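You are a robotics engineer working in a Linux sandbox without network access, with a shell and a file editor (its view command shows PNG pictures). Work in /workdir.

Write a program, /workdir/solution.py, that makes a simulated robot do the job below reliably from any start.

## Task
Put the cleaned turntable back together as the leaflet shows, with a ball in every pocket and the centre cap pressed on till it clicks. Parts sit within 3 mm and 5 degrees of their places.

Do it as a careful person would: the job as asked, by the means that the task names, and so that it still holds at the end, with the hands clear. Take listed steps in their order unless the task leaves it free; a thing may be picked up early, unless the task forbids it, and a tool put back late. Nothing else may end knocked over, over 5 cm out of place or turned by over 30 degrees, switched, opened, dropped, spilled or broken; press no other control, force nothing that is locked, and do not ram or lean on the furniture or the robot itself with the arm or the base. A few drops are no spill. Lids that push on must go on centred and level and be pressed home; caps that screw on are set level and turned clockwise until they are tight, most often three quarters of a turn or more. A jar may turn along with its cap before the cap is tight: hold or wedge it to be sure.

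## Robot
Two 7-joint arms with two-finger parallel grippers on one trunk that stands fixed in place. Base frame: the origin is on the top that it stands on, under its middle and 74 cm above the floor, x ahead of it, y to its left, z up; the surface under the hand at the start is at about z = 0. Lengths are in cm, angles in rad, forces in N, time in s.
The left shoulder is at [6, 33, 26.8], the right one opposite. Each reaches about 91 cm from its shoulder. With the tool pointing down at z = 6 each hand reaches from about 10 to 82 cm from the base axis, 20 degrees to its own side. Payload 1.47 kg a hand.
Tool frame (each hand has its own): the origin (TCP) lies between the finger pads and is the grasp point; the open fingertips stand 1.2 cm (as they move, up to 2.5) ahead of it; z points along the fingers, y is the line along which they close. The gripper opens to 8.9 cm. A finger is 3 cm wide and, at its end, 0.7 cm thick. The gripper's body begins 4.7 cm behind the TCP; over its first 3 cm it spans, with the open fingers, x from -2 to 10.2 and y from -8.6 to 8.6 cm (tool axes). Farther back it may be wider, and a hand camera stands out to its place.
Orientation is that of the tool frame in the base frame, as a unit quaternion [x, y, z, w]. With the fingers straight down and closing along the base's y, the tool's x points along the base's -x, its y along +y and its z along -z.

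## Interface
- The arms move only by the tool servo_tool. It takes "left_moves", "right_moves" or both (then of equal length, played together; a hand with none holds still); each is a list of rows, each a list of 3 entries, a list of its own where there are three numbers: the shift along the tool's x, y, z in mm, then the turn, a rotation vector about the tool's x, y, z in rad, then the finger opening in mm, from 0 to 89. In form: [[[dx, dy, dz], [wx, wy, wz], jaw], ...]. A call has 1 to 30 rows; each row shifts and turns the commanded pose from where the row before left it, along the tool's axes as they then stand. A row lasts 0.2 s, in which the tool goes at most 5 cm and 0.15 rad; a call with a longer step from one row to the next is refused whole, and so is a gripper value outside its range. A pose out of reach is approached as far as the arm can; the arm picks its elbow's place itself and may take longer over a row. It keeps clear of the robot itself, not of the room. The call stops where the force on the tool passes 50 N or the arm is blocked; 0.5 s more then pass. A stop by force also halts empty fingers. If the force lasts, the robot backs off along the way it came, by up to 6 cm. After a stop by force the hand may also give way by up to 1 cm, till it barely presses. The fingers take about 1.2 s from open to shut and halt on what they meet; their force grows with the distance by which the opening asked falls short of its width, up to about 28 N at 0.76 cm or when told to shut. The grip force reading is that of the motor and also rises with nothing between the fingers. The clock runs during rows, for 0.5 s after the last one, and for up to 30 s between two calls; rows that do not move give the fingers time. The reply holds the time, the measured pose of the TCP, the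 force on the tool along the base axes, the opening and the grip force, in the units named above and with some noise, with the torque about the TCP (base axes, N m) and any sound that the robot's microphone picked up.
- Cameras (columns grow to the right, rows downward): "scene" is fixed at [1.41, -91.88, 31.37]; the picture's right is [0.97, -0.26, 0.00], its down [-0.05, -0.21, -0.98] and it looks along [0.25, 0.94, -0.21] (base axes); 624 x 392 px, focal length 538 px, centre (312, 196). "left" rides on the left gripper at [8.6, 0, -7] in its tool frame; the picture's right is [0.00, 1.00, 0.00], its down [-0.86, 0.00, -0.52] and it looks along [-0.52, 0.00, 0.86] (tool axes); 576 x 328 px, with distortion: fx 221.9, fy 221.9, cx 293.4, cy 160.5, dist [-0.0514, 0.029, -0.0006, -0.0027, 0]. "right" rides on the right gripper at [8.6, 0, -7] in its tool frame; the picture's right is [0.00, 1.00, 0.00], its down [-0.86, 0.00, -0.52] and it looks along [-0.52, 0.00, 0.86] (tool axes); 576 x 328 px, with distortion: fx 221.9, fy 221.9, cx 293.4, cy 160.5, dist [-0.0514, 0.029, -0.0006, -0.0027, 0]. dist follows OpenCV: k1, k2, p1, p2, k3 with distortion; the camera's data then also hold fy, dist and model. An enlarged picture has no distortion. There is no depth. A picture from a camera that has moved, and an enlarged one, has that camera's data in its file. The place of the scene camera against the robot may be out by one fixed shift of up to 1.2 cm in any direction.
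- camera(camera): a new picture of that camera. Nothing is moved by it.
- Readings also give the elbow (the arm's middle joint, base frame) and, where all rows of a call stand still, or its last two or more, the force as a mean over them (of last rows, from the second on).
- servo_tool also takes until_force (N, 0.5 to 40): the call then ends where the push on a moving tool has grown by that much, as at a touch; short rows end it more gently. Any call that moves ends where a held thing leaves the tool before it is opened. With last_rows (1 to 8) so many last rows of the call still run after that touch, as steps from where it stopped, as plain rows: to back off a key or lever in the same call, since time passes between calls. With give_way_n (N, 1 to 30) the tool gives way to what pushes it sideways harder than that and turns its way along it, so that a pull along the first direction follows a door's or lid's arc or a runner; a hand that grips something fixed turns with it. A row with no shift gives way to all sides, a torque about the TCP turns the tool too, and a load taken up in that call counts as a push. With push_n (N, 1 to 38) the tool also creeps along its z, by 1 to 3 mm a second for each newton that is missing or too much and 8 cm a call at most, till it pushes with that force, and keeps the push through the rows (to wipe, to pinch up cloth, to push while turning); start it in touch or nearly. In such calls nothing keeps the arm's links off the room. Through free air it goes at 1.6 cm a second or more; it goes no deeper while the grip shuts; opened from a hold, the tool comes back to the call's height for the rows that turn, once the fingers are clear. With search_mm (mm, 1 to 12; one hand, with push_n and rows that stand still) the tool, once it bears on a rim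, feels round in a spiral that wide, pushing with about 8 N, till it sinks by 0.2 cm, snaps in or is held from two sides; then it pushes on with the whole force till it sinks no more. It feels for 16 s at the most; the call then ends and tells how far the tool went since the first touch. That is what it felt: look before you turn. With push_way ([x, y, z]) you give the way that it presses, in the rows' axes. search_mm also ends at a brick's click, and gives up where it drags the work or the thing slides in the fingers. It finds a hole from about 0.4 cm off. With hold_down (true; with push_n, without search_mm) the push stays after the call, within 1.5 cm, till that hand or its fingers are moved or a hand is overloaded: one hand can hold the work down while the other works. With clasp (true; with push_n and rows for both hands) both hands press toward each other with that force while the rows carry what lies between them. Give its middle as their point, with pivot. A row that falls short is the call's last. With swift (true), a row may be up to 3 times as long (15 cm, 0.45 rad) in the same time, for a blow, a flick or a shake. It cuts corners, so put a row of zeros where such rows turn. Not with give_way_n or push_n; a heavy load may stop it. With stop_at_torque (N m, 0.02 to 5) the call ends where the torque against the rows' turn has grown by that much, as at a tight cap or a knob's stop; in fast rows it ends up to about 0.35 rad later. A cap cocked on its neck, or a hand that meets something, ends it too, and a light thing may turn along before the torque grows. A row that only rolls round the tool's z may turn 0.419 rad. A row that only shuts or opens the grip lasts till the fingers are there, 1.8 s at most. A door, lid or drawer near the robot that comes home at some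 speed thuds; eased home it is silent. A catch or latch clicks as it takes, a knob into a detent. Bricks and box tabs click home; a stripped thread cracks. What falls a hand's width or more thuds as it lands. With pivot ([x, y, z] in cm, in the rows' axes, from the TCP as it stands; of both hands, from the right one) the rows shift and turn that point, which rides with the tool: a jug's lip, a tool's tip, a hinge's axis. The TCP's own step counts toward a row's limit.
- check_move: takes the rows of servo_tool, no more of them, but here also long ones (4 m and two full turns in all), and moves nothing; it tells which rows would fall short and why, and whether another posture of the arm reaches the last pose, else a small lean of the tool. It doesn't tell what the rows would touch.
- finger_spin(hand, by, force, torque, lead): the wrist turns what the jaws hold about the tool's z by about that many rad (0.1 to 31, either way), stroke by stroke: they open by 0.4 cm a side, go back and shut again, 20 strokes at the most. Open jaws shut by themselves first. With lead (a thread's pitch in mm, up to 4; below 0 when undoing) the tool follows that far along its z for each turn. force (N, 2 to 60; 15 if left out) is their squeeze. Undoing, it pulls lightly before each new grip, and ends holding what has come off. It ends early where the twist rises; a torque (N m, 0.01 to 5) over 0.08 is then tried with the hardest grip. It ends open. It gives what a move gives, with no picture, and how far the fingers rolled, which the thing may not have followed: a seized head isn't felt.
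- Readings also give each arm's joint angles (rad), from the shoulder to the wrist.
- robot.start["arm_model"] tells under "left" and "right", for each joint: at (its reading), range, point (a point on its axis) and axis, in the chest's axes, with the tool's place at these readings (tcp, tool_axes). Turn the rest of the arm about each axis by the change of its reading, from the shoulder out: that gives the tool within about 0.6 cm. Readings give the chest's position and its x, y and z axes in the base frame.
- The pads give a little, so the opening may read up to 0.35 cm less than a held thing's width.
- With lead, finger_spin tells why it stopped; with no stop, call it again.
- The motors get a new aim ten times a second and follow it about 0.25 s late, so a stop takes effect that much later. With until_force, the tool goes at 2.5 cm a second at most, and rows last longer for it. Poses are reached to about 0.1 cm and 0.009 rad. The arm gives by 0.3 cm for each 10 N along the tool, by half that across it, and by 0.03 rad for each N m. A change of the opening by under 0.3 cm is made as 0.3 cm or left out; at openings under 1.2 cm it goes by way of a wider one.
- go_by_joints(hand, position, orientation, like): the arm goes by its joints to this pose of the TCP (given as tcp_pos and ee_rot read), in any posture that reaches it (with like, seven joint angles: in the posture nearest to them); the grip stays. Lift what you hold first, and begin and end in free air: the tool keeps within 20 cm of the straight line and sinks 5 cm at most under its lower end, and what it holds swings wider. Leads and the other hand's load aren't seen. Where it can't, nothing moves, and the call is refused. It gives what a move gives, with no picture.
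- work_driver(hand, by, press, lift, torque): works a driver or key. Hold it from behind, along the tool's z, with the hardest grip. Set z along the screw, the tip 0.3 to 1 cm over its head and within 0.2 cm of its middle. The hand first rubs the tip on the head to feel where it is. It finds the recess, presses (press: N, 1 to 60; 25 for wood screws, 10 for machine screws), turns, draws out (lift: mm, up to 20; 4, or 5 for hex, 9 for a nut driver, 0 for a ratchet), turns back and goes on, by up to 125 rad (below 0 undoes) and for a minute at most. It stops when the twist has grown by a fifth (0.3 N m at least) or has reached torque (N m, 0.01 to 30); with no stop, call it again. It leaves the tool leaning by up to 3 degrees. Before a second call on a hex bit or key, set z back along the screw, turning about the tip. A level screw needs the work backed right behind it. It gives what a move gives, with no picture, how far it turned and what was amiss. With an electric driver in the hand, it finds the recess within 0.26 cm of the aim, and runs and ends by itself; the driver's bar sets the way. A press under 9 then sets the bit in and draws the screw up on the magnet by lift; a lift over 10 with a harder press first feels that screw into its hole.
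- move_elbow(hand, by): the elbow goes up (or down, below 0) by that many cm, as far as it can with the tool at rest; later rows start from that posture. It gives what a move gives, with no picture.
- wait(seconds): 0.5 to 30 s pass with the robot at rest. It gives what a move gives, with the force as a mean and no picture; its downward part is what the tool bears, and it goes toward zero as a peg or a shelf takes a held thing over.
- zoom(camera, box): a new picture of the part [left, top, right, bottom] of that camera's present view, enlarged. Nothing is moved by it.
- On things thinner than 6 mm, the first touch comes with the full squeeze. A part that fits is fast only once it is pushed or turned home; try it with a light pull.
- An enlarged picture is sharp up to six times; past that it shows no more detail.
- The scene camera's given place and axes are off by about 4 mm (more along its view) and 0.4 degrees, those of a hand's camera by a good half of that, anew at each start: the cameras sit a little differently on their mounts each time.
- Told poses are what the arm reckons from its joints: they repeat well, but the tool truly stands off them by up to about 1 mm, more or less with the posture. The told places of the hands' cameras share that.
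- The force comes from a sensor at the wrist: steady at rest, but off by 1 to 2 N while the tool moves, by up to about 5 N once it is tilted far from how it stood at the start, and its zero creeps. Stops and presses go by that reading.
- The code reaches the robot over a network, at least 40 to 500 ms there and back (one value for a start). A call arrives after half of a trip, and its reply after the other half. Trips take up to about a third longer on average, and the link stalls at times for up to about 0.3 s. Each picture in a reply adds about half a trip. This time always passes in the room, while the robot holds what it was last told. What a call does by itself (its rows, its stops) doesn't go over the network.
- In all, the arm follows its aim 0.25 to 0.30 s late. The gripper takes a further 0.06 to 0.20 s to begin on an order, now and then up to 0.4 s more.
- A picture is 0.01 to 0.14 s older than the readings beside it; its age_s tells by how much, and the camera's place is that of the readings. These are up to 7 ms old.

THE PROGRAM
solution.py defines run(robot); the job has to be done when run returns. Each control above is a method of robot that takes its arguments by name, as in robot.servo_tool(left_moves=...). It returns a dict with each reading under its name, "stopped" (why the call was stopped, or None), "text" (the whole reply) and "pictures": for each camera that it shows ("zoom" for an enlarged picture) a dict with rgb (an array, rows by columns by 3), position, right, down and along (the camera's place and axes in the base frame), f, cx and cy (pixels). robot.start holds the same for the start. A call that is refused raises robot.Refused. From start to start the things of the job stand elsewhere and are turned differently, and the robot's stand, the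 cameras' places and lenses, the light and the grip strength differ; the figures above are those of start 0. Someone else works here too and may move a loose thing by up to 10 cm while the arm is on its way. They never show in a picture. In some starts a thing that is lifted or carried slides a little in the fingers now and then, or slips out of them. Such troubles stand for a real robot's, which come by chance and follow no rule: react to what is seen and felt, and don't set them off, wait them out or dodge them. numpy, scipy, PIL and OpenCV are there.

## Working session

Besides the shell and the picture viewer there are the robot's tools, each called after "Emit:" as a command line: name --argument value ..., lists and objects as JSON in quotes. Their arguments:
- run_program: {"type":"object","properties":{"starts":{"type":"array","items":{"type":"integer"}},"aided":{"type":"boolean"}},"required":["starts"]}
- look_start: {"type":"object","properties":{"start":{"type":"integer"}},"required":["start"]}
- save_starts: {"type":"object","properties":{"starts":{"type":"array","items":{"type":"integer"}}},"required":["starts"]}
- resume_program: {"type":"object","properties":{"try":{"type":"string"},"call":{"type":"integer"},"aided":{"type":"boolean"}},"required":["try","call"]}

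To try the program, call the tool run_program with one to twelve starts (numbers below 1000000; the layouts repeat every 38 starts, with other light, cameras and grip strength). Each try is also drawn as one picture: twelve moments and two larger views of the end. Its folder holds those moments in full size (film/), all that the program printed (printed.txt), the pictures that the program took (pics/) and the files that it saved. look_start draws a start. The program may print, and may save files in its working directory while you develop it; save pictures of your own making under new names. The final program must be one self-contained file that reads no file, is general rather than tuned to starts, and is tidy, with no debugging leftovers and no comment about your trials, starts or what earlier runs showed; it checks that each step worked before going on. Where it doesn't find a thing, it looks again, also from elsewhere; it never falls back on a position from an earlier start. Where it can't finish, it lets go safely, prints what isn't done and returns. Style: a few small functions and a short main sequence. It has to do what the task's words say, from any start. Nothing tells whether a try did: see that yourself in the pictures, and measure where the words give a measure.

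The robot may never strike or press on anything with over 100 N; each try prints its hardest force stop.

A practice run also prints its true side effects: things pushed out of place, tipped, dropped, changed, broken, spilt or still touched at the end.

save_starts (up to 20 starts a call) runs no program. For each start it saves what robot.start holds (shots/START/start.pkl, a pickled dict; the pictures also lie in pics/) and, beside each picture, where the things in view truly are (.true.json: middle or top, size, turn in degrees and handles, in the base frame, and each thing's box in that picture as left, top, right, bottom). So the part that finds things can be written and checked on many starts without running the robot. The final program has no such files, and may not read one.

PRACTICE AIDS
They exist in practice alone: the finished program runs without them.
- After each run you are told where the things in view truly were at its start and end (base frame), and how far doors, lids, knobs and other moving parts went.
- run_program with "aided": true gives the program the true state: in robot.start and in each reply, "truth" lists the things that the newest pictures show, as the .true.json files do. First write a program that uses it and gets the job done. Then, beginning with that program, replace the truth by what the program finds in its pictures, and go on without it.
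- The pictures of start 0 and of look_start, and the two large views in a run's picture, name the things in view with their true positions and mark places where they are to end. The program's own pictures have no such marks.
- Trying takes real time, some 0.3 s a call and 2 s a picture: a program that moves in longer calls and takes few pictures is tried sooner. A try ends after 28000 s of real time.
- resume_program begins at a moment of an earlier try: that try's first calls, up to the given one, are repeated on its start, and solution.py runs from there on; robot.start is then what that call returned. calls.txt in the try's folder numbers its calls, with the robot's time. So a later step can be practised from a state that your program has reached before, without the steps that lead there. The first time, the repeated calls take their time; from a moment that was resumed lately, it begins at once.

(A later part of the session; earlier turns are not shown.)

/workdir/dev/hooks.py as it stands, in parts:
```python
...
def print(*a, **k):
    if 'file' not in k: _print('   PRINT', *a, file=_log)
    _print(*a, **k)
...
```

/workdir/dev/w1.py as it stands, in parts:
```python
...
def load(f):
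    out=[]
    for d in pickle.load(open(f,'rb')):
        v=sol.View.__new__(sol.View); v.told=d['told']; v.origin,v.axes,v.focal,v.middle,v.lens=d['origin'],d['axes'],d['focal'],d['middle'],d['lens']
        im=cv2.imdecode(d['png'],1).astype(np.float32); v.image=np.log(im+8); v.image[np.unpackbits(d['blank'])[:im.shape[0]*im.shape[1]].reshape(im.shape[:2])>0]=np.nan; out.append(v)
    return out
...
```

Emit:
run_program --starts '[204,242,203,159,160,174,185,189,158]' --aided true

```text
start 204: the program ran to its end; ended at 840 s after 454 calls; force stops 0; side effects: none; picture: runs/047_start204/film.png
truly, at the start (base frame, cm): brass bush middle [5.1, -9.8, 1.9], turned 80.0 degrees; ball cage middle [23.9, -21.1, 0.7], turned 1.0 degrees; steel ball middle [32.9, -20.8, 0.8], turned -119.0 degrees; steel ball middle [45.5, -12.9, 0.8], turned 167.0 degrees; steel ball middle [31.1, -34.0, 0.8], turned -105.0 degrees; steel ball middle [44.6, -43.2, 0.8], turned 176.0 degrees; steel ball middle [22.3, -12.0, 0.8], turned 74.0 degrees; steel ball middle [46.2, -5.3, 0.8], turned -146.0 degrees; steel ball middle [52.4, -26.8, 0.8], turned 15.0 degrees; steel ball middle [50.5, -10.0, 0.8], turned -120.0 degrees; top race middle [37.3, 13.5, 0.9], turned -96.0 degrees; turntable platter middle [46.5, 35.5, 1.5], turned 105.0 degrees; ball holder middle [42.1, -28.5, 0.7], turned -90.0 degrees; leaflet middle [63.5, -3.0, 13.3], turned -90.0 degrees; turntable foot middle [33.6, -3.0, 5.3], turned -90.0 degrees
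truly, at the end (base frame, cm): ball cage middle [33.7, -3.1, 6.7], turned 22.0 degrees; top race middle [33.7, -2.9, 8.5], turned -112.0 degrees; turntable platter middle [33.7, -3.0, 9.4], turned 104.0 degrees; centre cap middle [33.6, -3.0, 10.4], turned -161.0 degrees; sugar rose middle [26.4, 68.5, 2.7], turned -90.0 degrees; sugar rose middle [26.4, 63.3, 2.7], turned -90.0 degrees; cake candle middle [31.6, 68.5, 5.0], turned -90.0 degrees; sugar rose middle [31.6, 73.7, 2.7], turned -90.0 degrees; cake candle middle [31.6, 63.3, 5.0], turned -90.0 degrees; chocolate brownie middle [30.6, -80.0, 1.1], turned -96.0 degrees; cake candle middle [36.8, 73.7, 5.0], turned -90.0 degrees; heart topper middle [36.8, 63.3, 5.4], turned -90.0 degrees; decoration block middle [31.6, 68.5, 1.5], turned -90.0 degrees; cake candle middle [36.8, 68.5, 5.0], turned -90.0 degrees
Once more, as the top race has slipped.
Once more, as the top race has slipped.
The turntable is together, and its cap has clicked.

start 242: the program ran to its end; ended at 727 s after 385 calls; force stops 0; side effects: none; picture: runs/047_start242/film.png
truly, at the start (base frame, cm): brass bush middle [5.1, -9.8, 1.9], turned 80.0 degrees; ball cage middle [23.9, -21.1, 0.7], turned 1.0 degrees; steel ball middle [32.9, -20.8, 0.8], turned -119.0 degrees; steel ball middle [45.5, -12.9, 0.8], turned 167.0 degrees; steel ball middle [31.1, -34.0, 0.8], turned -105.0 degrees; steel ball middle [44.6, -43.2, 0.8], turned 176.0 degrees; steel ball middle [22.3, -12.0, 0.8], turned 74.0 degrees; steel ball middle [46.2, -5.3, 0.8], turned -146.0 degrees; steel ball middle [52.4, -26.8, 0.8], turned 15.0 degrees; steel ball middle [50.5, -10.0, 0.8], turned -120.0 degrees; top race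 middle [37.3, 13.5, 0.9], turned -96.0 degrees; turntable platter middle [46.5, 35.5, 1.5], turned 105.0 degrees; centre cap middle [15.0, 0.9, 0.6], turned -113.0 degrees; turntable foot middle [33.6, -3.0, 5.3], turned -90.0 degrees; ball holder middle [42.1, -28.5, 0.7], turned -90.0 degrees; leaflet middle [63.5, -3.0, 13.3], turned -90.0 degrees
truly, at the end (base frame, cm): top race middle [33.6, -2.9, 8.5], turned -115.0 degrees; turntable platter middle [33.5, -2.9, 9.4], turned 48.0 degrees; centre cap middle [33.6, -3.0, 10.4], turned -157.0 degrees; sugar rose middle [26.4, 68.5, 2.7], turned -90.0 degrees; sugar rose middle [26.4, 63.3, 2.7], turned -90.0 degrees; cake candle middle [31.6, 68.5, 5.0], turned -90.0 degrees; sugar rose middle [31.6, 73.7, 2.7], turned -90.0 degrees; cake candle middle [31.6, 63.3, 5.0], turned -90.0 degrees; cake candle middle [36.8, 73.7, 5.0], turned -90.0 degrees; chocolate brownie middle [30.6, -80.0, 1.1], turned -96.0 degrees; heart topper middle [36.8, 63.3, 5.4], turned -90.0 degrees; decoration block middle [31.6, 68.5, 1.5], turned -90.0 degrees; cake candle middle [36.8, 68.5, 5.0], turned -90.0 degrees
The turntable is together, and its cap has clicked.

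start 203: the program ran to its end; ended at 904 s after 442 calls; force stops 0; side effects: none; picture: runs/047_start203/film.png
truly, at the start (base frame, cm): brass bush middle [24.4, 1.1, 1.9], turned -51.0 degrees; ball cage middle [11.2, -10.9, 0.7], turned -10.0 degrees; steel ball middle [21.6, -4.7, 0.8], turned -150.0 degrees; steel ball middle [17.5, 1.6, 0.8], turned 13.0 degrees; steel ball middle [49.1, 18.6, 0.8], turned 25.0 degrees; steel ball middle [54.2, -16.4, 0.8], turned 104.0 degrees; steel ball middle [40.0, 24.0, 0.8], turned 59.0 degrees; steel ball middle [48.6, -5.4, 0.8], turned 2.0 degrees; steel ball middle [33.1, -23.5, 0.8], turned -59.0 degrees; steel ball middle [28.2, -5.1, 0.8], turned -96.0 degrees; top race middle [38.6, 33.1, 0.9], turned 173.0 degrees; turntable platter middle [36.7, 53.3, 1.5], turned -180.0 degrees; centre cap middle [20.6, 20.3, 0.6], turned -70.0 degrees; leaflet middle [63.5, 12.0, 13.3], turned -90.0 degrees; ball holder middle [42.1, -13.5, 0.7], turned -90.0 degrees; turntable foot middle [33.6, 12.0, 5.3], turned -90.0 degrees
truly, at the end (base frame, cm): brass bush middle [33.6, 12.0, 7.9], turned -25.0 degrees; steel ball middle [31.1, 15.3, 6.8], turned 29.0 degrees; steel ball middle [37.2, 14.4, 6.8], turned 20.0 degrees; steel ball middle [34.2, 16.2, 6.8], turned 11.0 degrees; top race middle [33.6, 12.0, 8.5], turned 136.0 degrees; turntable platter middle [33.6, 12.0, 9.4], turned 152.0 degrees; centre cap middle [33.6, 12.0, 10.4], turned -115.0 degrees; sugar rose middle [26.4, 78.3, 2.7], turned -90.0 degrees; sugar rose middle [26.4, 83.5, 2.7], turned -90.0 degrees; cake candle middle [31.6, 78.3, 5.0], turned -90.0 degrees; cake candle middle [31.6, 83.5, 5.0], turned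 -90.0 degrees; heart topper middle [36.8, 78.3, 5.4], turned -90.0 degrees; sugar rose middle [31.6, 88.7, 2.7], turned -90.0 degrees; decoration block middle [31.6, 83.5, 1.5], turned -90.0 degrees; cake candle middle [36.8, 83.5, 5.0], turned -90.0 degrees; chocolate brownie middle [30.6, -65.0, 1.1], turned -96.0 degrees
The turntable is together, and its cap has clicked.

start 159: the program ran to its end; ended at 866 s after 449 calls; force stops 0; side effects: none; picture: runs/047_start159/film.png
truly, at the start (base frame, cm): brass bush middle [50.6, -21.1, 1.9], turned -135.0 degrees; ball cage middle [18.7, -21.2, 0.7], turned -73.0 degrees; steel ball middle [47.5, 12.3, 0.8], turned 10.0 degrees; steel ball middle [45.5, 0.1, 0.8], turned 59.0 degrees; steel ball middle [41.1, -4.2, 0.8], turned 134.0 degrees; steel ball middle [35.8, -4.4, 0.8], turned -43.0 degrees; steel ball middle [50.3, 16.3, 0.8], turned 69.0 degrees; steel ball middle [47.5, -3.9, 0.8], turned 70.0 degrees; steel ball middle [47.6, 8.1, 0.8], turned -108.0 degrees; top race middle [40.4, 24.9, 0.9], turned -74.0 degrees; turntable platter middle [41.8, 50.3, 1.5], turned -142.0 degrees; centre cap middle [21.9, 18.3, 0.6], turned -46.0 degrees; ball holder middle [42.1, -18.5, 0.7], turned -90.0 degrees; turntable foot middle [33.6, 7.0, 5.3], turned -90.0 degrees; leaflet middle [63.1, 5.9, 13.3], turned -90.0 degrees
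truly, at the end (base frame, cm): brass bush middle [33.6, 7.1, 7.9], turned -95.0 degrees; ball cage middle [33.6, 7.1, 6.7], turned -57.0 degrees; steel ball middle [34.6, 11.3, 6.8], turned -7.0 degrees; steel ball middle [35.9, 3.6, 6.8], turned 42.0 degrees; steel ball middle [32.6, 2.9, 6.8], turned 45.0 degrees; steel ball middle [37.7, 6.1, 6.8], turned -134.0 degrees; steel ball middle [30.0, 4.8, 6.8], turned 68.0 degrees; steel ball middle [37.1, 9.3, 6.8], turned -106.0 degrees; top race middle [33.5, 7.0, 8.5], turned -104.0 degrees; turntable platter middle [33.5, 7.0, 9.4], turned 132.0 degrees; centre cap middle [33.6, 7.0, 10.4], turned -60.0 degrees; sugar rose middle [26.4, 73.3, 2.7], turned -90.0 degrees; sugar rose middle [26.4, 78.5, 2.7], turned -90.0 degrees; cake candle middle [31.6, 73.3, 5.0], turned -90.0 degrees; cake candle middle [31.6, 78.5, 5.0], turned -90.0 degrees; heart topper middle [36.8, 73.3, 5.4], turned -90.0 degrees
Once more, as the cage has to be laid flat first.
The turntable is together, and its cap has clicked.

start 160: the program ran to its end; ended at 811 s after 415 calls; force stops 1, the hardest at 50 N; side effects: none; picture: runs/047_start160/film.png
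truly, at the start (base frame, cm): brass bush middle [14.6, 23.6, 1.9], turned -102.0 degrees; ball cage middle [19.9, -13.5, 0.7], turned 98.0 degrees; steel ball middle [31.9, -2.0, 0.8], turned 160.0 degrees; steel ball middle [28.4, 3.5, 0.8], turned -133.0 degrees; steel ball middle [54.6, -13.2, 0.8], turned 70.0 degrees; steel ball middle [43.9, 14.4, 0.8], turned 138.0 degrees; steel ball middle [59.5, -6.6, 0.8], turned 0.0 degrees; steel ball middle [33.4, -20.9, 0.8], turned -54.0 degrees; steel ball middle [37.2, 6.1, 0.8], turned -88.0 degrees; steel ball middle [39.5, -22.2, 0.8], turned 90.0 degrees; top race middle [41.4, 34.8, 0.9], turned -66.0 degrees; turntable platter middle [39.4, 58.7, 1.5], turned 21.0 degrees; centre cap middle [22.8, 20.0, 0.6], turned -86.0 degrees; ball holder middle [42.1, -8.5, 0.7], turned -90.0 degrees; turntable foot middle [33.6, 17.0, 5.3], turned -90.0 degrees; leaflet middle [62.0, 21.7, 13.3], turned -92.0 degrees
truly, at the end (base frame, cm): brass bush middle [33.6, 17.0, 7.9], turned -84.0 degrees; steel ball middle [34.0, 12.9, 6.8], turned 99.0 degrees; steel ball middle [33.1, 21.2, 6.8], turned -149.0 degrees; steel ball middle [37.8, 17.3, 6.8], turned 156.0 degrees; steel ball middle [36.4, 20.3, 6.8], turned 18.0 degrees; top race middle [33.6, 17.0, 8.5], turned -99.0 degrees; turntable platter middle [33.6, 17.0, 9.4], turned -65.0 degrees; centre cap middle [33.6, 17.0, 10.4], turned -67.0 degrees; sugar rose middle [26.4, 83.3, 2.7], turned -90.0 degrees; cake candle middle [31.6, 83.3, 5.0], turned -90.0 degrees; sugar rose middle [26.4, 88.5, 2.7], turned -90.0 degrees; heart topper middle [36.8, 83.3, 5.4], turned -90.0 degrees; decoration block middle [31.6, 88.5, 1.5], turned -90.0 degrees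; chocolate brownie middle [30.6, -60.0, 1.1], turned -96.0 degrees
The turntable is together, and its cap has clicked.

start 174: the program ran to its end; ended at 756 s after 412 calls; force stops 0; side effects: none; picture: runs/047_start174/film.png
truly, at the start (base frame, cm): brass bush middle [49.7, -32.7, 1.9], turned -25.0 degrees; ball cage middle [13.9, -45.3, 0.7], turned 10.0 degrees; steel ball middle [53.0, -51.8, 0.8], turned 160.0 degrees; steel ball middle [37.2, -64.7, 0.8], turned 96.0 degrees; steel ball middle [44.7, -35.7, 0.8], turned 46.0 degrees; steel ball middle [18.6, -32.6, 0.8], turned -178.0 degrees; steel ball middle [24.3, -40.5, 0.8], turned -56.0 degrees; steel ball middle [28.5, -45.9, 0.8], turned -85.0 degrees; steel ball middle [50.2, -19.8, 0.8], turned 120.0 degrees; steel ball middle [53.5, -61.3, 0.8], turned -61.0 degrees; top race middle [44.5, -8.2, 0.9], turned -91.0 degrees; turntable platter middle [23.1, 7.5, 1.5], turned -66.0 degrees; centre cap middle [20.1, -18.2, 0.6], turned -88.0 degrees; leaflet middle [62.9, -23.7, 13.3], turned -90.0 degrees; turntable foot middle [33.6, -23.0, 5.3], turned -90.0 degrees
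truly, at the end (base frame, cm): ball cage middle [33.7, -23.0, 6.7], turned 89.0 degrees; steel ball middle [33.6, -27.2, 6.8], turned 57.0 degrees; steel ball middle [30.6, -25.9, 6.8], turned -10.0 degrees; top race middle [33.6, -22.9, 8.5], turned -102.0 degrees; turntable platter middle [33.6, -23.0, 9.4], turned -37.0 degrees; centre cap middle [33.6, -23.0, 10.4], turned 146.0 degrees; sugar rose middle [31.6, 53.7, 2.7], turned -90.0 degrees; sugar rose middle [26.4, 48.5, 2.7], turned -90.0 degrees; cake candle middle [31.6, 48.5, 5.0], turned -90.0 degrees
The turntable is together, and its cap has clicked.

start 185: the program ran to its end; ended at 2122 s after 1678 calls; force stops 3, the hardest at 62 N; side effects: none; picture: runs/047_start185/film.png
truly, at the start (base frame, cm): brass bush middle [33.7, 1.0, 1.9], turned 119.0 degrees; ball cage middle [20.9, -8.2, 0.7], turned 137.0 degrees; steel ball middle [53.0, -5.9, 0.8], turned -111.0 degrees; steel ball middle [61.1, -5.1, 0.8], turned 132.0 degrees; steel ball middle [28.5, 2.7, 0.8], turned 89.0 degrees; steel ball middle [43.6, 7.0, 0.8], turned 73.0 degrees; steel ball middle [48.9, 6.6, 0.8], turned -28.0 degrees; steel ball middle [44.2, 1.7, 0.8], turned -145.0 degrees; steel ball middle [44.1, 12.5, 0.8], turned 10.0 degrees; steel ball middle [38.5, -25.4, 0.8], turned -68.0 degrees; top race middle [35.6, 32.1, 0.9], turned -84.0 degrees; turntable platter middle [34.7, 58.8, 1.5], turned 19.0 degrees; centre cap middle [14.7, 22.2, 0.6], turned -31.0 degrees; turntable foot middle [33.6, 17.0, 5.3], turned -90.0 degrees; ball holder middle [41.6, -10.8, 0.7], turned -91.0 degrees; leaflet middle [62.8, 20.7, 13.3], turned -89.0 degrees
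truly, at the end (base frame, cm): brass bush middle [33.6, 17.0, 7.9], turned 136.0 degrees; top race middle [33.6, 17.0, 8.5], turned -120.0 degrees; turntable platter middle [33.6, 17.0, 9.4], turned -46.0 degrees; centre cap middle [31.6, 10.5, 11.4], turned 57.0 degrees; sugar rose middle [26.4, 83.3, 2.7], turned -90.0 degrees; cake candle middle [31.6, 83.3, 5.0], turned -90.0 degrees; sugar rose middle [26.4, 88.5, 2.7], turned -90.0 degrees; cake candle middle [31.6, 88.5, 5.0], turned -90.0 degrees; heart topper middle [36.8, 83.3, 5.4], turned -90.0 degrees; decoration block middle [31.6, 88.5, 1.5], turned -90.0 degrees; cake candle middle [36.8, 88.5, 5.0], turned -90.0 degrees; chocolate brownie middle [30.6, -60.0, 1.1], turned -96.0 degrees; cake candle middle [36.8, 93.7, 5.0], turned -90.0 degrees
Once more, as the centre cap does not go on.
Once more, as the left arm was stopped on its way.
Once more, as the left arm was stopped on its way.
Once more, as the centre cap is not felt at its seat.
Once more, as the centre cap is not where it was seen.
Once more, as the centre cap is not where it was seen.
Once more, as the left arm was stopped on its way.
Stopped, as the centre cap is not seen on the spindle. Not mounted: centre cap

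start 189: the program ran to its end; ended at 811 s after 397 calls; force stops 0; side effects: none; picture: runs/047_start189/film.png
truly, at the start (base frame, cm): brass bush middle [18.1, -18.2, 1.9], turned -70.0 degrees; ball cage middle [18.8, -48.3, 0.7], turned 98.0 degrees; steel ball middle [48.5, -52.3, 0.8], turned -71.0 degrees; steel ball middle [48.0, -39.6, 0.8], turned -120.0 degrees; steel ball middle [50.7, -58.7, 0.8], turned -123.0 degrees; steel ball middle [47.0, -66.8, 0.8], turned 176.0 degrees; steel ball middle [13.4, -21.9, 0.8], turned 54.0 degrees; steel ball middle [20.4, -31.1, 0.8], turned -9.0 degrees; steel ball middle [54.2, -47.8, 0.8], turned 172.0 degrees; steel ball middle [33.3, -61.8, 0.8], turned -123.0 degrees; top race middle [44.0, -3.2, 0.9], turned -103.0 degrees; turntable platter middle [22.1, 4.8, 1.5], turned 35.0 degrees; centre cap middle [44.5, -21.5, 0.6], turned 161.0 degrees; turntable foot middle [33.6, -23.0, 5.3], turned -90.0 degrees; ball holder middle [39.6, -46.4, 0.7], turned -83.0 degrees; leaflet middle [63.5, -23.0, 13.3], turned -90.0 degrees
truly, at the end (base frame, cm): ball cage middle [33.7, -23.0, 6.8], turned 172.0 degrees; steel ball middle [33.0, -27.1, 6.8], turned 36.0 degrees; steel ball middle [30.2, -25.5, 6.8], turned -9.0 degrees; top race middle [33.6, -23.0, 8.5], turned -119.0 degrees; turntable platter middle [33.6, -23.1, 9.4], turned 66.0 degrees; centre cap middle [33.6, -23.0, 10.4], turned 166.0 degrees; sugar rose middle [31.6, 53.7, 2.7], turned -90.0 degrees; sugar rose middle [26.4, 48.5, 2.7], turned -90.0 degrees; cake candle middle [31.6, 48.5, 5.0], turned -90.0 degrees; cake candle middle [36.8, 53.7, 5.0], turned -90.0 degrees
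The turntable is together, and its cap has clicked.

start 158: the program ran to its end; ended at 794 s after 417 calls; force stops 0; side effects: none; picture: runs/047_start158/film.png
truly, at the start (base frame, cm): ball cage middle [23.5, -52.1, 0.7], turned 8.0 degrees; steel ball middle [39.6, -33.6, 0.8], turned 11.0 degrees; steel ball middle [33.7, -42.8, 0.8], turned -43.0 degrees; steel ball middle [29.3, -36.3, 0.8], turned 88.0 degrees; steel ball middle [53.2, -48.2, 0.8], turned -87.0 degrees; steel ball middle [49.6, -27.7, 0.8], turned 137.0 degrees; steel ball middle [46.6, -20.1, 0.8], turned 16.0 degrees; steel ball middle [53.3, -56.1, 0.8], turned -75.0 degrees; top race middle [44.6, -8.5, 0.9], turned -90.0 degrees; turntable platter middle [21.0, 6.8, 1.5], turned 38.0 degrees; centre cap middle [49.5, 2.8, 0.6], turned -143.0 degrees; ball holder middle [42.1, -48.5, 0.7], turned -90.0 degrees; leaflet middle [62.7, -22.2, 13.3], turned -88.0 degrees; turntable foot middle [33.6, -23.0, 5.3], turned -90.0 degrees
truly, at the end (base frame, cm): ball cage middle [33.7, -23.0, 6.7], turned 74.0 degrees; top race middle [33.7, -22.9, 8.5], turned -108.0 degrees; turntable platter middle [33.6, -22.9, 9.4], turned 39.0 degrees; centre cap middle [33.6, -23.0, 10.4], turned 176.0 degrees; sugar rose middle [31.6, 53.7, 2.7], turned -90.0 degrees; sugar rose middle [26.4, 48.5, 2.7], turned -90.0 degrees; cake candle middle [31.6, 48.5, 5.0], turned -90.0 degrees
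Once more, as the fingers did not close on the top race.
The turntable is together, and its cap has clicked.
```

```bash
cd /workdir; grep -n "MOVED\|PRINT\|leant\|50 N\|passed" runs/047_start*/log.txt | cut -c1-260; echo; n=$(grep -n "SEE centre cap" runs/047_start185/log.txt | head -1 | cut -d: -f1); sed -n "$((n-6)),\$p" runs/047_start185/log.txt | grep -v "camera\|travel<survey\|^[0-9]* check" | cut -c1-250 | head -120
```

```text
runs/047_start158/log.txt:298:   PRINT Once more, as the fingers did not close on the top race.
runs/047_start158/log.txt:418:   PRINT The turntable is together, and its cap has clicked.
runs/047_start159/log.txt:105:   PRINT Once more, as the cage has to be laid flat first.
runs/047_start159/log.txt:434:   PRINT The turntable is together, and its cap has clicked.
runs/047_start160/log.txt:328:327 t=618.1 l [18.08, 2.97, 3.1] F [0.0, -0.1, -0.3] w 2.71 g 27.5 feel<set_down<mount stopped in row 13 (left hand): the force on the tool passed its limit at 50 N (the readings are from after the stop) 
runs/047_start160/log.txt:406:   PRINT The turntable is together, and its cap has clicked.
runs/047_start174/log.txt:402:   PRINT The turntable is together, and its cap has clicked.
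runs/047_start185/log.txt:417:   PRINT Once more, as the centre cap does not go on.
runs/047_start185/log.txt:1413:1418 t=1493.7 l [68.45, 41.96, 33.52] F [-4.4, -2.1, -2.6] w 5.67 g 0.0 go<approach<approach<hover_over<pick<put_on<mount stopped in row 22 (left hand): the force on the tool passed its limit at 53 N (the readings are from after 
runs/047_start185/log.txt:1414:   PRINT Once more, as the left arm was stopped on its way.
runs/047_start185/log.txt:1443:1452 t=1586.6 l [69.56, 36.56, 34.12] F [-0.7, 0.1, -0.9] w 5.81 g 0.3 go<approach<approach<hover_over<pick<put_on<mount stopped in row 24 (left hand): the force on the tool passed its limit at 50 N (the readings are from after t
runs/047_start185/log.txt:1444:   PRINT Once more, as the left arm was stopped on its way.
runs/047_start185/log.txt:1495:   PRINT Once more, as the centre cap is not felt at its seat.
runs/047_start185/log.txt:1567:   PRINT Once more, as the centre cap is not where it was seen.
runs/047_start185/log.txt:1601:   PRINT Once more, as the centre cap is not where it was seen.
runs/047_start185/log.txt:1627:1641 t=2025.5 l [68.08, 43.14, 33.4] F [-0.7, -0.4, -1.5] w 5.4 g 0.0 go<approach<approach<hover_over<pick<put_on<mount stopped in row 22 (left hand): the force on the tool passed its limit at 62 N (the readings are from after th
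runs/047_start185/log.txt:1628:   PRINT Once more, as the left arm was stopped on its way.
runs/047_start185/log.txt:1659:   PRINT Stopped, as the centre cap is not seen on the spindle. Not mounted: centre cap
runs/047_start189/log.txt:392:   PRINT The turntable is together, and its cap has clicked.
runs/047_start203/log.txt:420:   PRINT The turntable is together, and its cap has clicked.
runs/047_start204/log.txt:293:   PRINT Once more, as the top race has slipped.
runs/047_start204/log.txt:329:   PRINT Once more, as the top race has slipped.
runs/047_start204/log.txt:451:   PRINT The turntable is together, and its cap has clicked.
runs/047_start242/log.txt:381:   PRINT The turntable is together, and its cap has clicked.

357 t=776.1 r [33.7, 16.94, 14.8] F [0.1, -0.4, -0.1] w 4.64 g 0.0 shift<press_home<check_seat<mount  
362 t=782.6 r [14.48, 20.76, 8.76] F [0.9, -1.9, 0.0] w 4.35 g 0.1 go<approach<approach<hover_over<pick<put_on<mount  
   WAY right cost 6.6 best 6.2 polar [ 0.  -0.8  0. ] hover_over
363 zoom right pic 55 pick<put_on<mount
   SEE centre cap [14.66 22.12  0.  ] off [-0.09  0.12] dr=0.020 q=0.84 s=0.77 TRUE d=[0.04 0.08] z=0.0 tilt=0 z0 0.0
364 t=784.5 r [14.41, 20.87, 7.84] F [0.8, -1.6, 0.3] w 4.35 g 0.1 take<pick<put_on<mount  
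365 t=788.2 r [14.46, 20.96, 2.82] F [0.8, -1.5, 0.3] w 4.35 g 0.1 feel<take<pick<put_on<mount  
366 t=790.1 r [14.45, 20.94, 2.83] F [0.7, -1.6, 0.6] w 2.75 g 28.5 set_jaw<take<pick<put_on<mount  
367 t=791.5 r [14.51, 20.98, 4.34] F [1.0, -1.6, -0.2] w 2.75 g 27.9 go<take<pick<put_on<mount  
370 t=797.4 r [18.97, 2.25, 4.73] F [-0.2, -0.6, 2.1] w 2.75 g 28.0 go<approach<approach<set_down<put_on<mount  
   WAY right cost 2.4 best 2.4 polar [ 1.33 -0.8   0.  ] set_down
371 t=801.0 r [19.0, 2.3, 2.82] F [0.6, -0.9, 3.0] w 2.75 g 28.1 feel<set_down<put_on<mount stopped in row 13 (right hand): TOUCH 
372 t=802.4 r [18.99, 2.31, 2.82] F [0.6, -1.0, 2.5] w 3.65 g 0.1 set_jaw<release<set_down<put_on<mount  
373 t=804.6 r [19.84, 1.84, 3.83] F [0.3, -0.7, 1.8] w 3.65 g 0.1 shift<release<set_down<put_on<mount  
376 t=810.4 r [18.0, 3.01, 9.0] F [-0.3, -0.2, 0.2] w 4.24 g 0.0 go<approach<approach<hover_over<pick<put_on<mount  
   WAY right cost 0.0 best 0.0 polar [0.26 0.   0.  ] hover_over
377 zoom right pic 56 pick<put_on<mount
   SEE centre cap [17.79  3.02  0.  ] off [-0.21  0.05] dr=-0.004 q=0.97 s=0.65 TRUE d=[0.01 0.08] z=0.0 tilt=0 z0 -0.0
378 t=812.4 r [17.75, 3.02, 7.97] F [0.1, -0.4, 0.3] w 4.24 g 0.0 take<pick<put_on<mount  
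379 t=816.0 r [17.8, 3.05, 3.06] F [-0.1, -0.2, 0.6] w 4.24 g 0.0 feel<take<pick<put_on<mount  
380 t=817.8 r [17.79, 3.05, 3.07] F [0.0, -0.3, 0.5] w 2.73 g 27.4 set_jaw<take<pick<put_on<mount  
381 t=819.2 r [17.79, 3.05, 4.47] F [0.0, -0.7, 0.1] w 2.73 g 28.2 go<take<pick<put_on<mount  
408 t=837.5 r [34.61, 13.08, 15.84] F [-0.2, -0.7, 0.0] w 2.73 g 27.9 go<approach<approach<put_on<mount  
   WAY right cost 0.1 best 0.0 polar [0.78 0.   0.  ] put_on
409 zoom right pic 57 find_axis<put_on<mount
   HELD centre cap true-est in tool axes [ 0.08 -0.09  0.02] tilt 0 lean -0.01
   SEE platter [33.53 16.86  7.9 ] off [ 0.01 -0.05] dr=0.006 q=0.93 s=0.58 TRUE d=[0.07 0.04] z=7.9 tilt=0 z0 7.9
410 t=840.1 r [33.94, 15.37, 15.88] F [0.1, -0.6, 0.2] w 2.73 g 27.7 slide_on<put_on<mount  
411 t=842.1 r [33.95, 15.37, 15.88] F [0.5, -0.5, 0.0] w 2.73 g 27.6 slide_on<put_on<mount  
412 t=843.7 r [33.75, 15.53, 15.64] F [0.1, -0.8, 0.0] w 2.73 g 27.7 slide_on<put_on<mount  
413 t=848.0 r [33.82, 15.47, 13.97] F [0.5, -1.0, 1.0] w 2.73 g 27.5 feel<slide_on<put_on<mount stopped in row 15 (right hand): TOUCH 
414 t=865.5 r [33.98, 16.03, 13.93] F [-2.8, -0.2, 8.7] w 2.73 g 28.2 push<slide_on<put_on<mount  {'the right tool went since the first touch': [0.16, 0.53, -0.01]}
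415 t=867.2 r [34.27, 15.86, 14.29] F [0.1, -0.8, -0.1] w 2.73 g 27.6 shift<slide_on<put_on<mount  
416 t=869.2 r [34.26, 15.87, 14.29] F [0.0, -0.7, 0.0] w 2.73 g 27.7 shift<slide_on<put_on<mount  
417 t=871.3 r [33.92, 15.91, 16.02] F [0.2, -0.7, 0.1] w 2.73 g 28.2 shift<slide_on<put_on<mount  
   PRINT Once more, as the centre cap does not go on.
1367 t=1382.2 r [34.0, 15.95, 13.94] F [0.2, -0.4, 0.9] w 2.73 g 27.8 feel<let_go stopped in row 7 (right hand): TOUCH 
1368 t=1383.8 r [33.99, 15.95, 13.93] F [0.3, -0.6, 0.5] w 3.65 g 0.0 set_jaw<release<let_go  
1369 t=1385.6 r [33.93, 15.89, 15.55] F [0.2, -0.7, 0.7] w 3.65 g 0.0 shift<release<let_go  
1385 t=1396.2 r [23.98, 6.2, 34.09] F [-0.2, -0.5, 0.2] w 3.65 g 0.0 rise<park<let_go  
1387 t=1403.8 r [12.43, -73.81, 34.34] F [0.3, -1.1, 0.2] w 3.65 g 0.0 park<let_go  
1388 t=1405.2 r [8.88, -74.83, 34.3] F [0.1, -0.4, 0.5] w 3.65 g 0.1 park<let_go  
1389 t=1411.6 r [9.01, -74.9, 34.02] F [0.4, -0.4, 0.3] w 3.65 g 0.0 settle_posture<park<let_go  
1399 t=1439.6 l [28.89, 18.96, 35.05] F [-0.3, -0.4, -0.8] w 8.88 g 0.1 rise<park<make_way<survey  
1401 t=1446.6 l [9.0, 74.82, 33.93] F [-0.5, -0.4, -1.0] w 8.88 g 0.1 park<make_way<survey  
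1402 t=1448.1 l [8.94, 74.9, 33.96] F [0.0, -0.4, -0.9] w 8.88 g 0.0 settle_posture<park<make_way<survey  
   LEAFLET [62.5 20.5]
   SURVEY [33.53 16.86  0.  ] [('cap', (73.5, 10.5))]
   TRUTH [('ball(29.6, 17.5, 6.8)', 42), ('ball(30.3, 14.4, 6.8)', 34), ('ball(31.1, 20.4, 6.8)', 42), ('ball(33.1, 12.9, 6.8)', 21), ('ball(34.2, 21.1, 6.8)', 39), ('ball(36.2, 13.6, 6.8)', 24), ('ball(37.0, 19.5, 6.8)', 41), ('ball(37.8, 16.4, 6.8)
1412 t=1478.6 r [29.1, -19.09, 35.01] F [-0.2, -0.4, 0.4] w 8.88 g 0.0 rise<park<make_way<approach<approach<hover_over<pick<put_on<  
1414 t=1485.5 r [8.91, -74.88, 33.89] F [0.0, -0.2, 0.5] w 8.88 g 0.1 park<make_way<approach<approach<hover_over<pick<put_on<mount  
1415 t=1487.0 r [8.95, -74.88, 33.99] F [0.0, -0.3, 0.5] w 8.88 g 0.1 settle_posture<park<make_way<approach<approach<hover_over<pi  
1418 t=1493.7 l [68.45, 41.96, 33.52] F [-4.4, -2.1, -2.6] w 5.67 g 0.0 go<approach<approach<hover_over<pick<put_on<mount stopped in row 22 (left hand): the force on the tool passed its limit at 53 N (the readings are from after the stop) 
   PRINT Once more, as the left arm was stopped on its way.
1420 t=1496.5 l [68.25, 42.62, 34.13] F [-1.9, 0.5, -1.4] w 4.16 g 0.1 rise<park<let_go  
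1421 t=1498.5 r [8.92, -74.84, 33.97] F [0.2, -0.8, 0.4] w 8.88 g 0.0 rise<park<let_go  
1422 t=1500.0 l [68.44, 41.95, 34.04] F [-3.5, 0.8, -0.5] w 4.16 g 0.1 rise<park<let_go  
1424 t=1506.0 l [9.05, 75.02, 34.34] F [-0.4, -0.3, -0.6] w 4.16 g 0.1 park<let_go  
1434 t=1534.1 l [40.98, 16.98, 34.97] F [-0.4, 0.2, -0.7] w 8.88 g 0.0 rise<park<make_way<survey  
1436 t=1541.2 l [9.05, 75.0, 33.96] F [-0.4, 0.2, -0.7] w 8.88 g 0.2 park<make_way<survey  
   LEAFLET [62.5 20.5]
   SURVEY [33.53 16.86  0.  ] [('cap', (73.75, 3.75))]
   TRUTH [('ball(29.6, 17.5, 6.8)', 42), ('ball(30.3, 14.4, 6.8)', 34), ('ball(31.1, 20.4, 6.8)', 42), ('ball(33.1, 12.9, 6.8)', 21), ('ball(34.2, 21.1, 6.8)', 39), ('ball(36.2, 13.6, 6.8)', 24), ('ball(37.0, 19.5, 6.8)', 41), ('ball(37.8, 16.4, 6.8)
1446 t=1571.2 r [40.98, -16.98, 34.95] F [0.0, -0.6, 0.3] w 8.88 g 0.1 rise<park<make_way<approach<approach<hover_over<pick<put_on<  
1448 t=1578.2 r [8.93, -74.9, 33.94] F [0.0, -0.2, 0.7] w 8.88 g 0.0 park<make_way<approach<approach<hover_over<pick<put_on<mount  
1449 t=1579.7 r [8.94, -74.89, 33.98] F [-0.2, -0.7, 0.6] w 8.88 g 0.1 settle_posture<park<make_way<approach<approach<hover_over<pi  
1452 t=1586.6 l [69.56, 36.56, 34.12] F [-0.7, 0.1, -0.9] w 5.81 g 0.3 go<approach<approach<hover_over<pick<put_on<mount stopped in row 24 (left hand): the force on the tool passed its limit at 50 N (the readings are from after the stop) 
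   PRINT Once more, as the left arm was stopped on its way.
1454 t=1589.2 l [69.54, 36.69, 34.13] F [-0.9, 0.1, -1.0] w 4.21 g 0.0 rise<park<let_go  
1456 t=1595.5 l [8.94, 75.0, 34.55] F [-0.7, -0.6, -0.8] w 4.21 g 0.2 park<let_go  
1457 t=1597.0 l [8.97, 74.84, 34.01] F [-0.6, -0.1, -0.5] w 4.21 g 0.1 settle_posture<park<let_go  
1467 t=1624.9 l [32.97, 15.03, 34.98] F [-1.2, -0.6, -0.6] w 8.88 g 0.0 rise<park<make_way<survey  
1469 t=1631.6 l [8.91, 74.9, 33.93] F [-0.6, -0.4, -0.6] w 8.88 g 0.1 park<make_way<survey  
   LEAFLET [62.5 20.5]
   SURVEY [33.53 16.86  0.  ] []
   TRUTH [('ball(29.6, 17.5, 6.8)', 42), ('ball(30.3, 14.4, 6.8)', 34), ('ball(31.1, 20.4, 6.8)', 42), ('ball(33.1, 12.9, 6.8)', 21), ('ball(34.2, 21.1, 6.8)', 39), ('ball(36.2, 13.6, 6.8)', 24), ('ball(37.0, 19.5, 6.8)', 41), ('ball(37.8, 16.4, 6.8)
1480 t=1665.7 r [34.59, 13.0, 18.05] F [-0.1, -0.3, 0.8] w 6.89 g 0.0 go<approach<approach<inspect<check_seat<mount  
   WAY right cost 0.0 best 0.0 polar [0.83 0.   0.  ] inspect
1481 zoom right pic 82 check_seat<mount
   SEE centre cap [33.37 16.57  9.8 ] off [-0.16 -0.28] dr=-0.122 q=0.46 s=0.69 TRUE d=[ 0.53 -0.57] z=10.9 tilt=0 z0 9.8
1484 t=1670.8 r [33.59, 16.85, 15.43] F [0.2, -0.6, 0.2] w 0.0 g 22.4 go<approach<approach<press_home<check_seat<mount  
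   WAY right cost 0.0 best 0.0 polar [0.78 0.   0.  ] press_home
1485 t=1672.1 r [33.55, 16.89, 15.45] F [0.2, -0.8, 0.2] w 0.0 g 22.6 set_jaw<press_home<check_seat<mount  
1486 t=1674.4 r [33.55, 16.88, 14.41] F [0.1, -0.3, 1.7] w 0.0 g 21.9 feel<press_home<check_seat<mount stopped in row 6 (right hand): TOUCH 
1487 t=1680.2 r [33.6, 17.03, 14.37] F [-0.4, -0.2, 7.3] w 0.0 g 22.1 push<press_home<check_seat<mount  
1488 t=1685.8 r [33.55, 17.14, 14.36] F [-0.7, -0.3, 12.7] w 0.0 g 22.1 push<press_home<check_seat<mount  
1489 t=1691.5 r [33.56, 17.23, 14.26] F [-1.6, 0.0, 19.9] w 0.0 g 22.7 push<press_home<check_seat<mount  
1490 t=1697.1 r [33.49, 17.5, 14.13] F [-1.8, 2.7, 25.8] w 0.0 g 22.0 push<press_home<check_seat<mount  
1491 t=1702.8 r [33.44, 17.72, 14.01] F [-1.6, 2.7, 32.8] w 0.0 g 22.1 push<press_home<check_seat<mount  
1492 t=1708.4 r [33.41, 17.84, 13.93] F [-1.5, 3.9, 38.3] w 0.0 g 21.3 push<press_home<check_seat<mount  
1493 t=1714.0 r [33.42, 17.75, 13.93] F [-0.8, 2.7, 37.3] w 0.0 g 21.6 push<press_home<check_seat<mount  
1494 t=1719.7 r [33.39, 17.81, 13.87] F [-0.2, 4.2, 36.8] w 0.0 g 22.1 push<press_home<check_seat<mount  
1495 t=1725.3 r [33.42, 17.68, 13.87] F [-1.0, 2.5, 39.0] w 0.0 g 21.7 push<press_home<check_seat<mount  
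1496 t=1730.9 r [33.3, 17.97, 13.56] F [-0.2, 8.4, 37.5] w 0.0 g 22.1 push<press_home<check_seat<mount  
1497 t=1736.5 r [33.3, 17.96, 13.56] F [-0.4, 9.8, 36.6] w 0.0 g 21.7 push<press_home<check_seat<mount  
1498 t=1742.0 r [33.17, 18.21, 13.25] F [0.6, 14.0, 36.2] w 0.0 g 22.1 push<press_home<check_seat<mount  
1499 t=1744.2 r [33.12, 18.26, 13.22] F [-0.7, 7.9, 37.0] w 0.0 g 22.0 push<press_home<check_seat<mount  
1500 t=1745.7 r [33.11, 18.23, 13.23] F [0.9, 8.1, 37.7] w 0.0 g 22.1 push<press_home<check_seat<mount  
1501 t=1746.9 r [33.1, 18.23, 13.23] F [1.2, 7.9, 36.2] w 0.0 g 22.0 push<press_home<check_seat<mount  
1502 t=1748.3 r [32.98, 18.2, 13.24] F [1.1, 9.5, 22.1] w 0.08 g 0.1 shift<press_home<check_seat<mount  
1503 t=1750.4 r [32.99, 18.2, 13.24] F [0.3, 8.3, 23.2] w 0.08 g 0.0 shift<press_home<check_seat<mount  
1504 t=1752.0 r [32.97, 18.09, 13.41] F [0.0, 4.5, 5.3] w 0.81 g 0.1 shift<press_home<check_seat<mount stopped in row 3 (right hand): TOUCH 
   PRINT Once more, as the centre cap is not felt at its seat.
1552 t=1797.5 l [40.16, 28.19, 34.99] F [-0.7, -0.5, -0.7] w 8.88 g 0.1 rise<park<make_way<survey  
1554 t=1803.2 l [8.92, 74.95, 34.11] F [-0.9, -0.2, -0.7] w 8.88 g 0.1 park<make_way<survey  
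   LEAFLET [62.5 20.5]
   SURVEY [33.53 16.86  0.  ] [('cap', (31.75, 6.25))]
   TRUTH [('ball(29.6, 17.3, 6.8)', 31), ('ball(29.6, 17.4, 6.8)', 34), ('ball(30.4, 14.3, 6.8)', 25), ('ball(31.0, 20.2, 6.8)', 31), ('ball(31.0, 20.3, 6.8)', 34), ('ball(33.2, 12.8, 6.8)', 15), ('ball(34.1, 21.1, 6.8)', 30), ('ball(36.2, 13.7, 6.8)
1573 t=1836.1 r [31.73, 6.28, 8.99] F [0.0, -0.6, 1.1] w 4.32 g 0.2 go<approach<approach<hover_over<pick<put_on<mount  
   WAY right cost 36.9 best 36.9 polar [0. 0. 0.] hover_over
1574 zoom right pic 91 pick<put_on<mount
   MISS centre cap [32.37  5.24  0.  ] off [ 0.62 -1.01] dr=0.050 q=0.34 s=0.28 TRUE d=[-1.17  4.66] z=7.3 tilt=44 z0 0.0
   PRINT Once more, as the centre cap is not where it was seen.
1576 t=1840.2 r [31.76, 6.16, 33.96] F [-0.1, -0.3, 0.3] w 4.29 g 0.2 rise<park<let_go  
1578 t=1847.7 r [9.14, -74.92, 34.14] F [0.2, -0.1, 0.5] w 4.29 g 0.0 park<let_go  
1579 t=1850.4 r [9.01, -74.9, 33.94] F [0.2, -0.6, 0.4] w 4.29 g 0.0 settle_posture<park<let_go  
1589 t=1878.2 l [28.96, 18.97, 34.99] F [-0.2, -0.4, -0.8] w 8.88 g 0.0 rise<park<make_way<survey  
1591 t=1884.9 l [9.02, 74.95, 33.94] F [-0.5, 0.0, -0.7] w 8.88 g 0.2 park<make_way<survey  
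1592 t=1886.3 l [8.97, 74.94, 33.96] F [-0.4, -0.5, -1.3] w 8.88 g 0.0 settle_posture<park<make_way<survey  
   LEAFLET [62.5 20.5]
```

View /workdir/runs/047_start185/film.png

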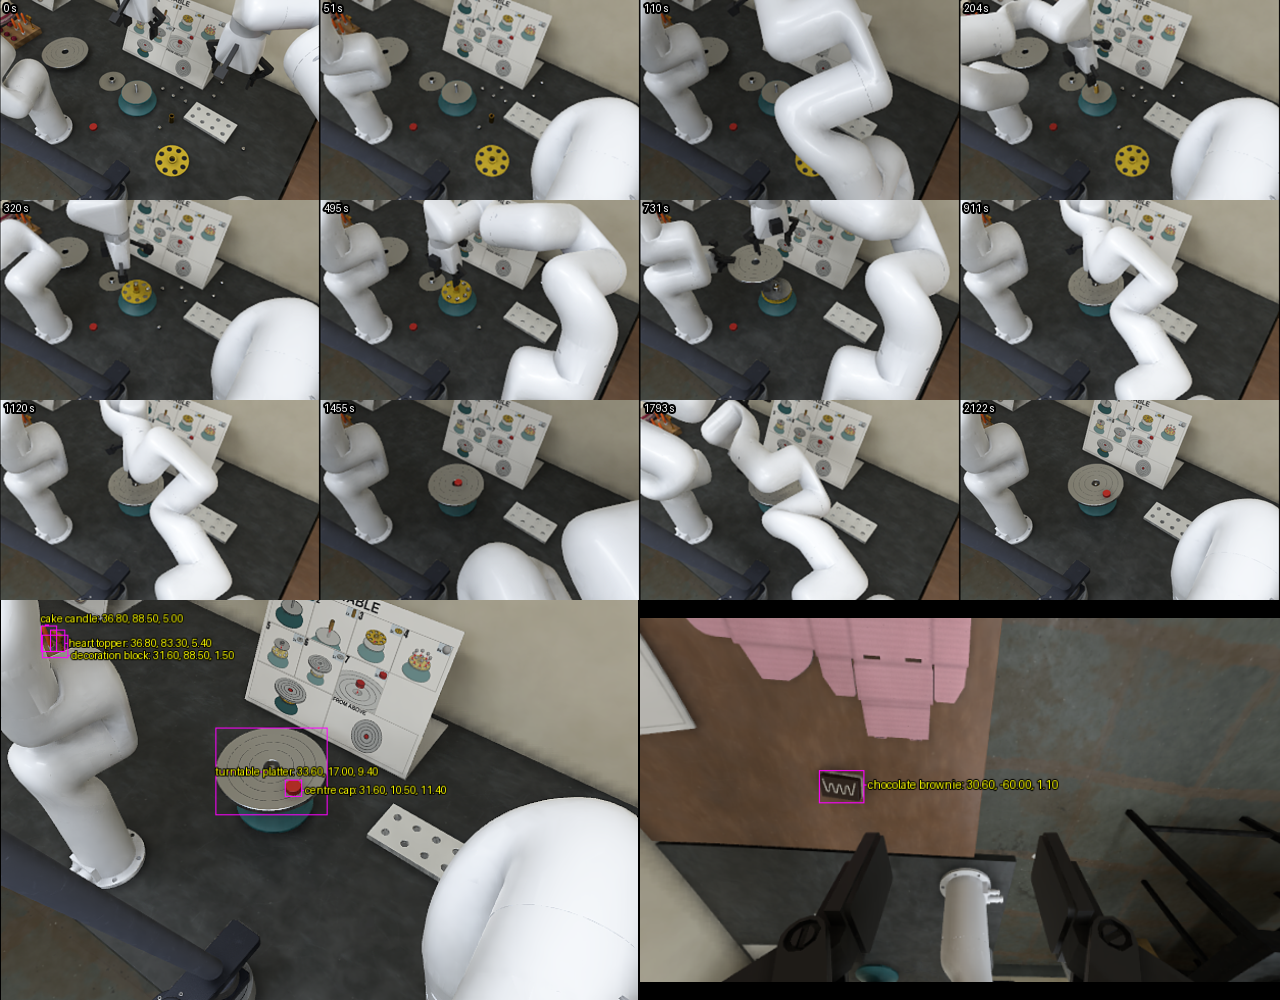

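```bash
cd /workdir; sed -n 380,404p runs/047_start185/log.txt | grep check | cut -c1-120 | awk '{$1="";print}' | sed 's/short by.*//' | sort | uniq -c; sed -n 418,1370p runs/047_start185/log.txt | grep check | sed 's/^[0-9]* //; s/short by.*//' | sort | uniq -c | sort -rn | head -5; python3 - <<'E'
import pickle,glob,numpy as np
for f in sorted(glob.glob('runs/047_start185/v05[5-7]*.pkl')):
    d=pickle.load(open(f,'rb')); print(f, d['state']['right_joint angles'], d['state']['right_elbow'])
E
echo; sed -n 320,332p runs/047_start160/log.txt | cut -c1-220; echo; echo hover costs; grep -h "WAY.*hover_over" runs/03[89]_*/log.txt runs/04[0157]_*/log.txt | awk '{print int($4/3)*3}' | sort -n | uniq -c; for w in set_down put_on put_ball stand_up pick_platter inspect press_home; do echo $w $(grep -h "WAY.* $w" runs/03[89]_*/log.txt runs/04[013457]_*/log.txt | awk '{print $4}' | sort -n | tail -4); done; grep -H "WAY.*hover_over" runs/03[89]_*/log.txt runs/04[0157]_*/log.txt | awk '$5>14' | cut -c1-130
```

```text
      1  check r (row 10: joint 6, 7 at its end (1 is at the shoulder); short
      2  check r (row 11: joint 6 at its end (1 is at the shoulder); 
      1  check r (row 11: joint 6, 7 at its end (1 is at the shoulder); short
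      2  check r (row 12: the arm is stretched; 
      1  check r (row 13: joint 6, 7 at its end (1 is at the shoulder); short
      2  check r (row 13: the arm is stretched; 
      2  check r (row 15: joint 6 at its end (1 is at the shoulder); 
      2  check r (row 15: joint 6, 7 at its end (1 is at the shoulder); short
      5  check r (row 15: the arm is stretched; 
      3  check r (row 6: the arm would meet the robot's body; 
      1  check r (row 7: joint 7 at its end (1 is at the shoulder); 
      1  check r (row 8: joint 6, 7 at its end (1 is at the shoulder); short
      1  check r (row 9: joint 6, 7 at its end (1 is at the shoulder); short
    949 check r (row 1: joint 6 at its end (1 is at the shoulder); 
      1 check r (row 3: joint 6 at its end (1 is at the shoulder); 
runs/047_start185/v055_cap.pkl [0.586, 0.431, 0.75, 2.192, -2.559, 0.204, 2.278] [17.09, -21.3, 51.82]
runs/047_start185/v056_cap.pkl [1.374, 0.38, -0.154, 1.97, -3.068, -0.796, 2.813] [9.89, -17.79, 52.11]
runs/047_start185/v057_platter.pkl [1.227, 0.998, -0.607, 0.843, -2.639, -1.422, 2.079] [17.9, -8.59, 39.12]

319 zoom left pic 52 pick<mount
   SEE centre cap [22.84 20.13  0.  ] off [ 0.09 -0.12] dr=-0.014 q=1.00 s=0.68 TRUE d=[-0.04 -0.13] z=0.0 tilt=0 z0 0.0
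320 t=603.9 l [22.87, 20.12, 7.95] F [-0.1, -0.1, -0.3] w 4.12 g 0.0 take<pick<mount  
321 t=607.3 l [22.85, 20.15, 3.03] F [-0.2, -0.1, 0.1] w 4.12 g 0.0 feel<take<pick<mount  
322 t=608.9 l [22.87, 20.14, 3.1] F [-1.0, -0.1, 1.4] w 2.71 g 27.4 set_jaw<take<pick<mount  
323 t=610.2 l [22.88, 20.12, 4.53] F [0.2, -0.1, -0.3] w 2.71 g 27.8 go<take<pick<mount  
326 t=614.9 l [18.03, 2.99, 5.14] F [0.3, 0.1, 0.0] w 2.71 g 27.8 go<approach<approach<set_down<mount  
   WAY left cost 2.1 best 2.1 polar [-1.3 -0.   0. ] set_down
327 t=618.1 l [18.08, 2.97, 3.1] F [0.0, -0.1, -0.3] w 2.71 g 27.5 feel<set_down<mount stopped in row 13 (left hand): the force on the tool passed its limit at 50 N (the readings are from after the stop) 
328 t=619.6 l [18.08, 2.96, 3.09] F [0.1, -0.1, -0.2] w 3.63 g 0.1 set_jaw<release<set_down<mount  
329 t=620.8 l [18.1, 2.98, 4.6] F [-0.1, -0.1, -0.3] w 3.63 g 0.1 shift<release<set_down<mount  
331 t=623.9 l [18.06, 2.86, 33.98] F [0.1, -0.1, -0.3] w 3.63 g 0.0 rise<park<make_way<approach<approach<put_platter<mount M [0.02, 0.0, -0.02] q [0.379, -0.658, 0.565, 2.19, 0.337, 1.531, -1.66]  
333 t=631.1 l [12.39, 73.5, 34.2] F [-0.1, 0.1, -0.2] w 3.63 g 0.0 park<make_way<approach<approach<put_platter<mount M [-0.01, -0.02, -0.02] q [-1.103, -0.244, -0.271, 1.96, -0.066, 1.415, 0.014]  

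hover costs
    587 0
     47 3
     11 6
      2 9
      2 12
      1 33
      1 36
set_down 2.7 2.8 2.9 3.0
put_on 0.9 0.9 1.0 1.0
put_ball 6.5 6.5 6.6 7.3
stand_up 7.4 7.9 10.2 11.6
pick_platter 4.2 4.3 4.9 8.7
inspect 1.0 1.0 1.0 1.0
press_home 0.8 0.8 0.8 1.0
runs/039_start96/log.txt:   WAY left cost 33.8 best 33.8 polar [0.52 0.   0.  ] hover_over
runs/047_start185/log.txt:   WAY right cost 36.9 best 36.9 polar [0. 0. 0.] hover_over
```

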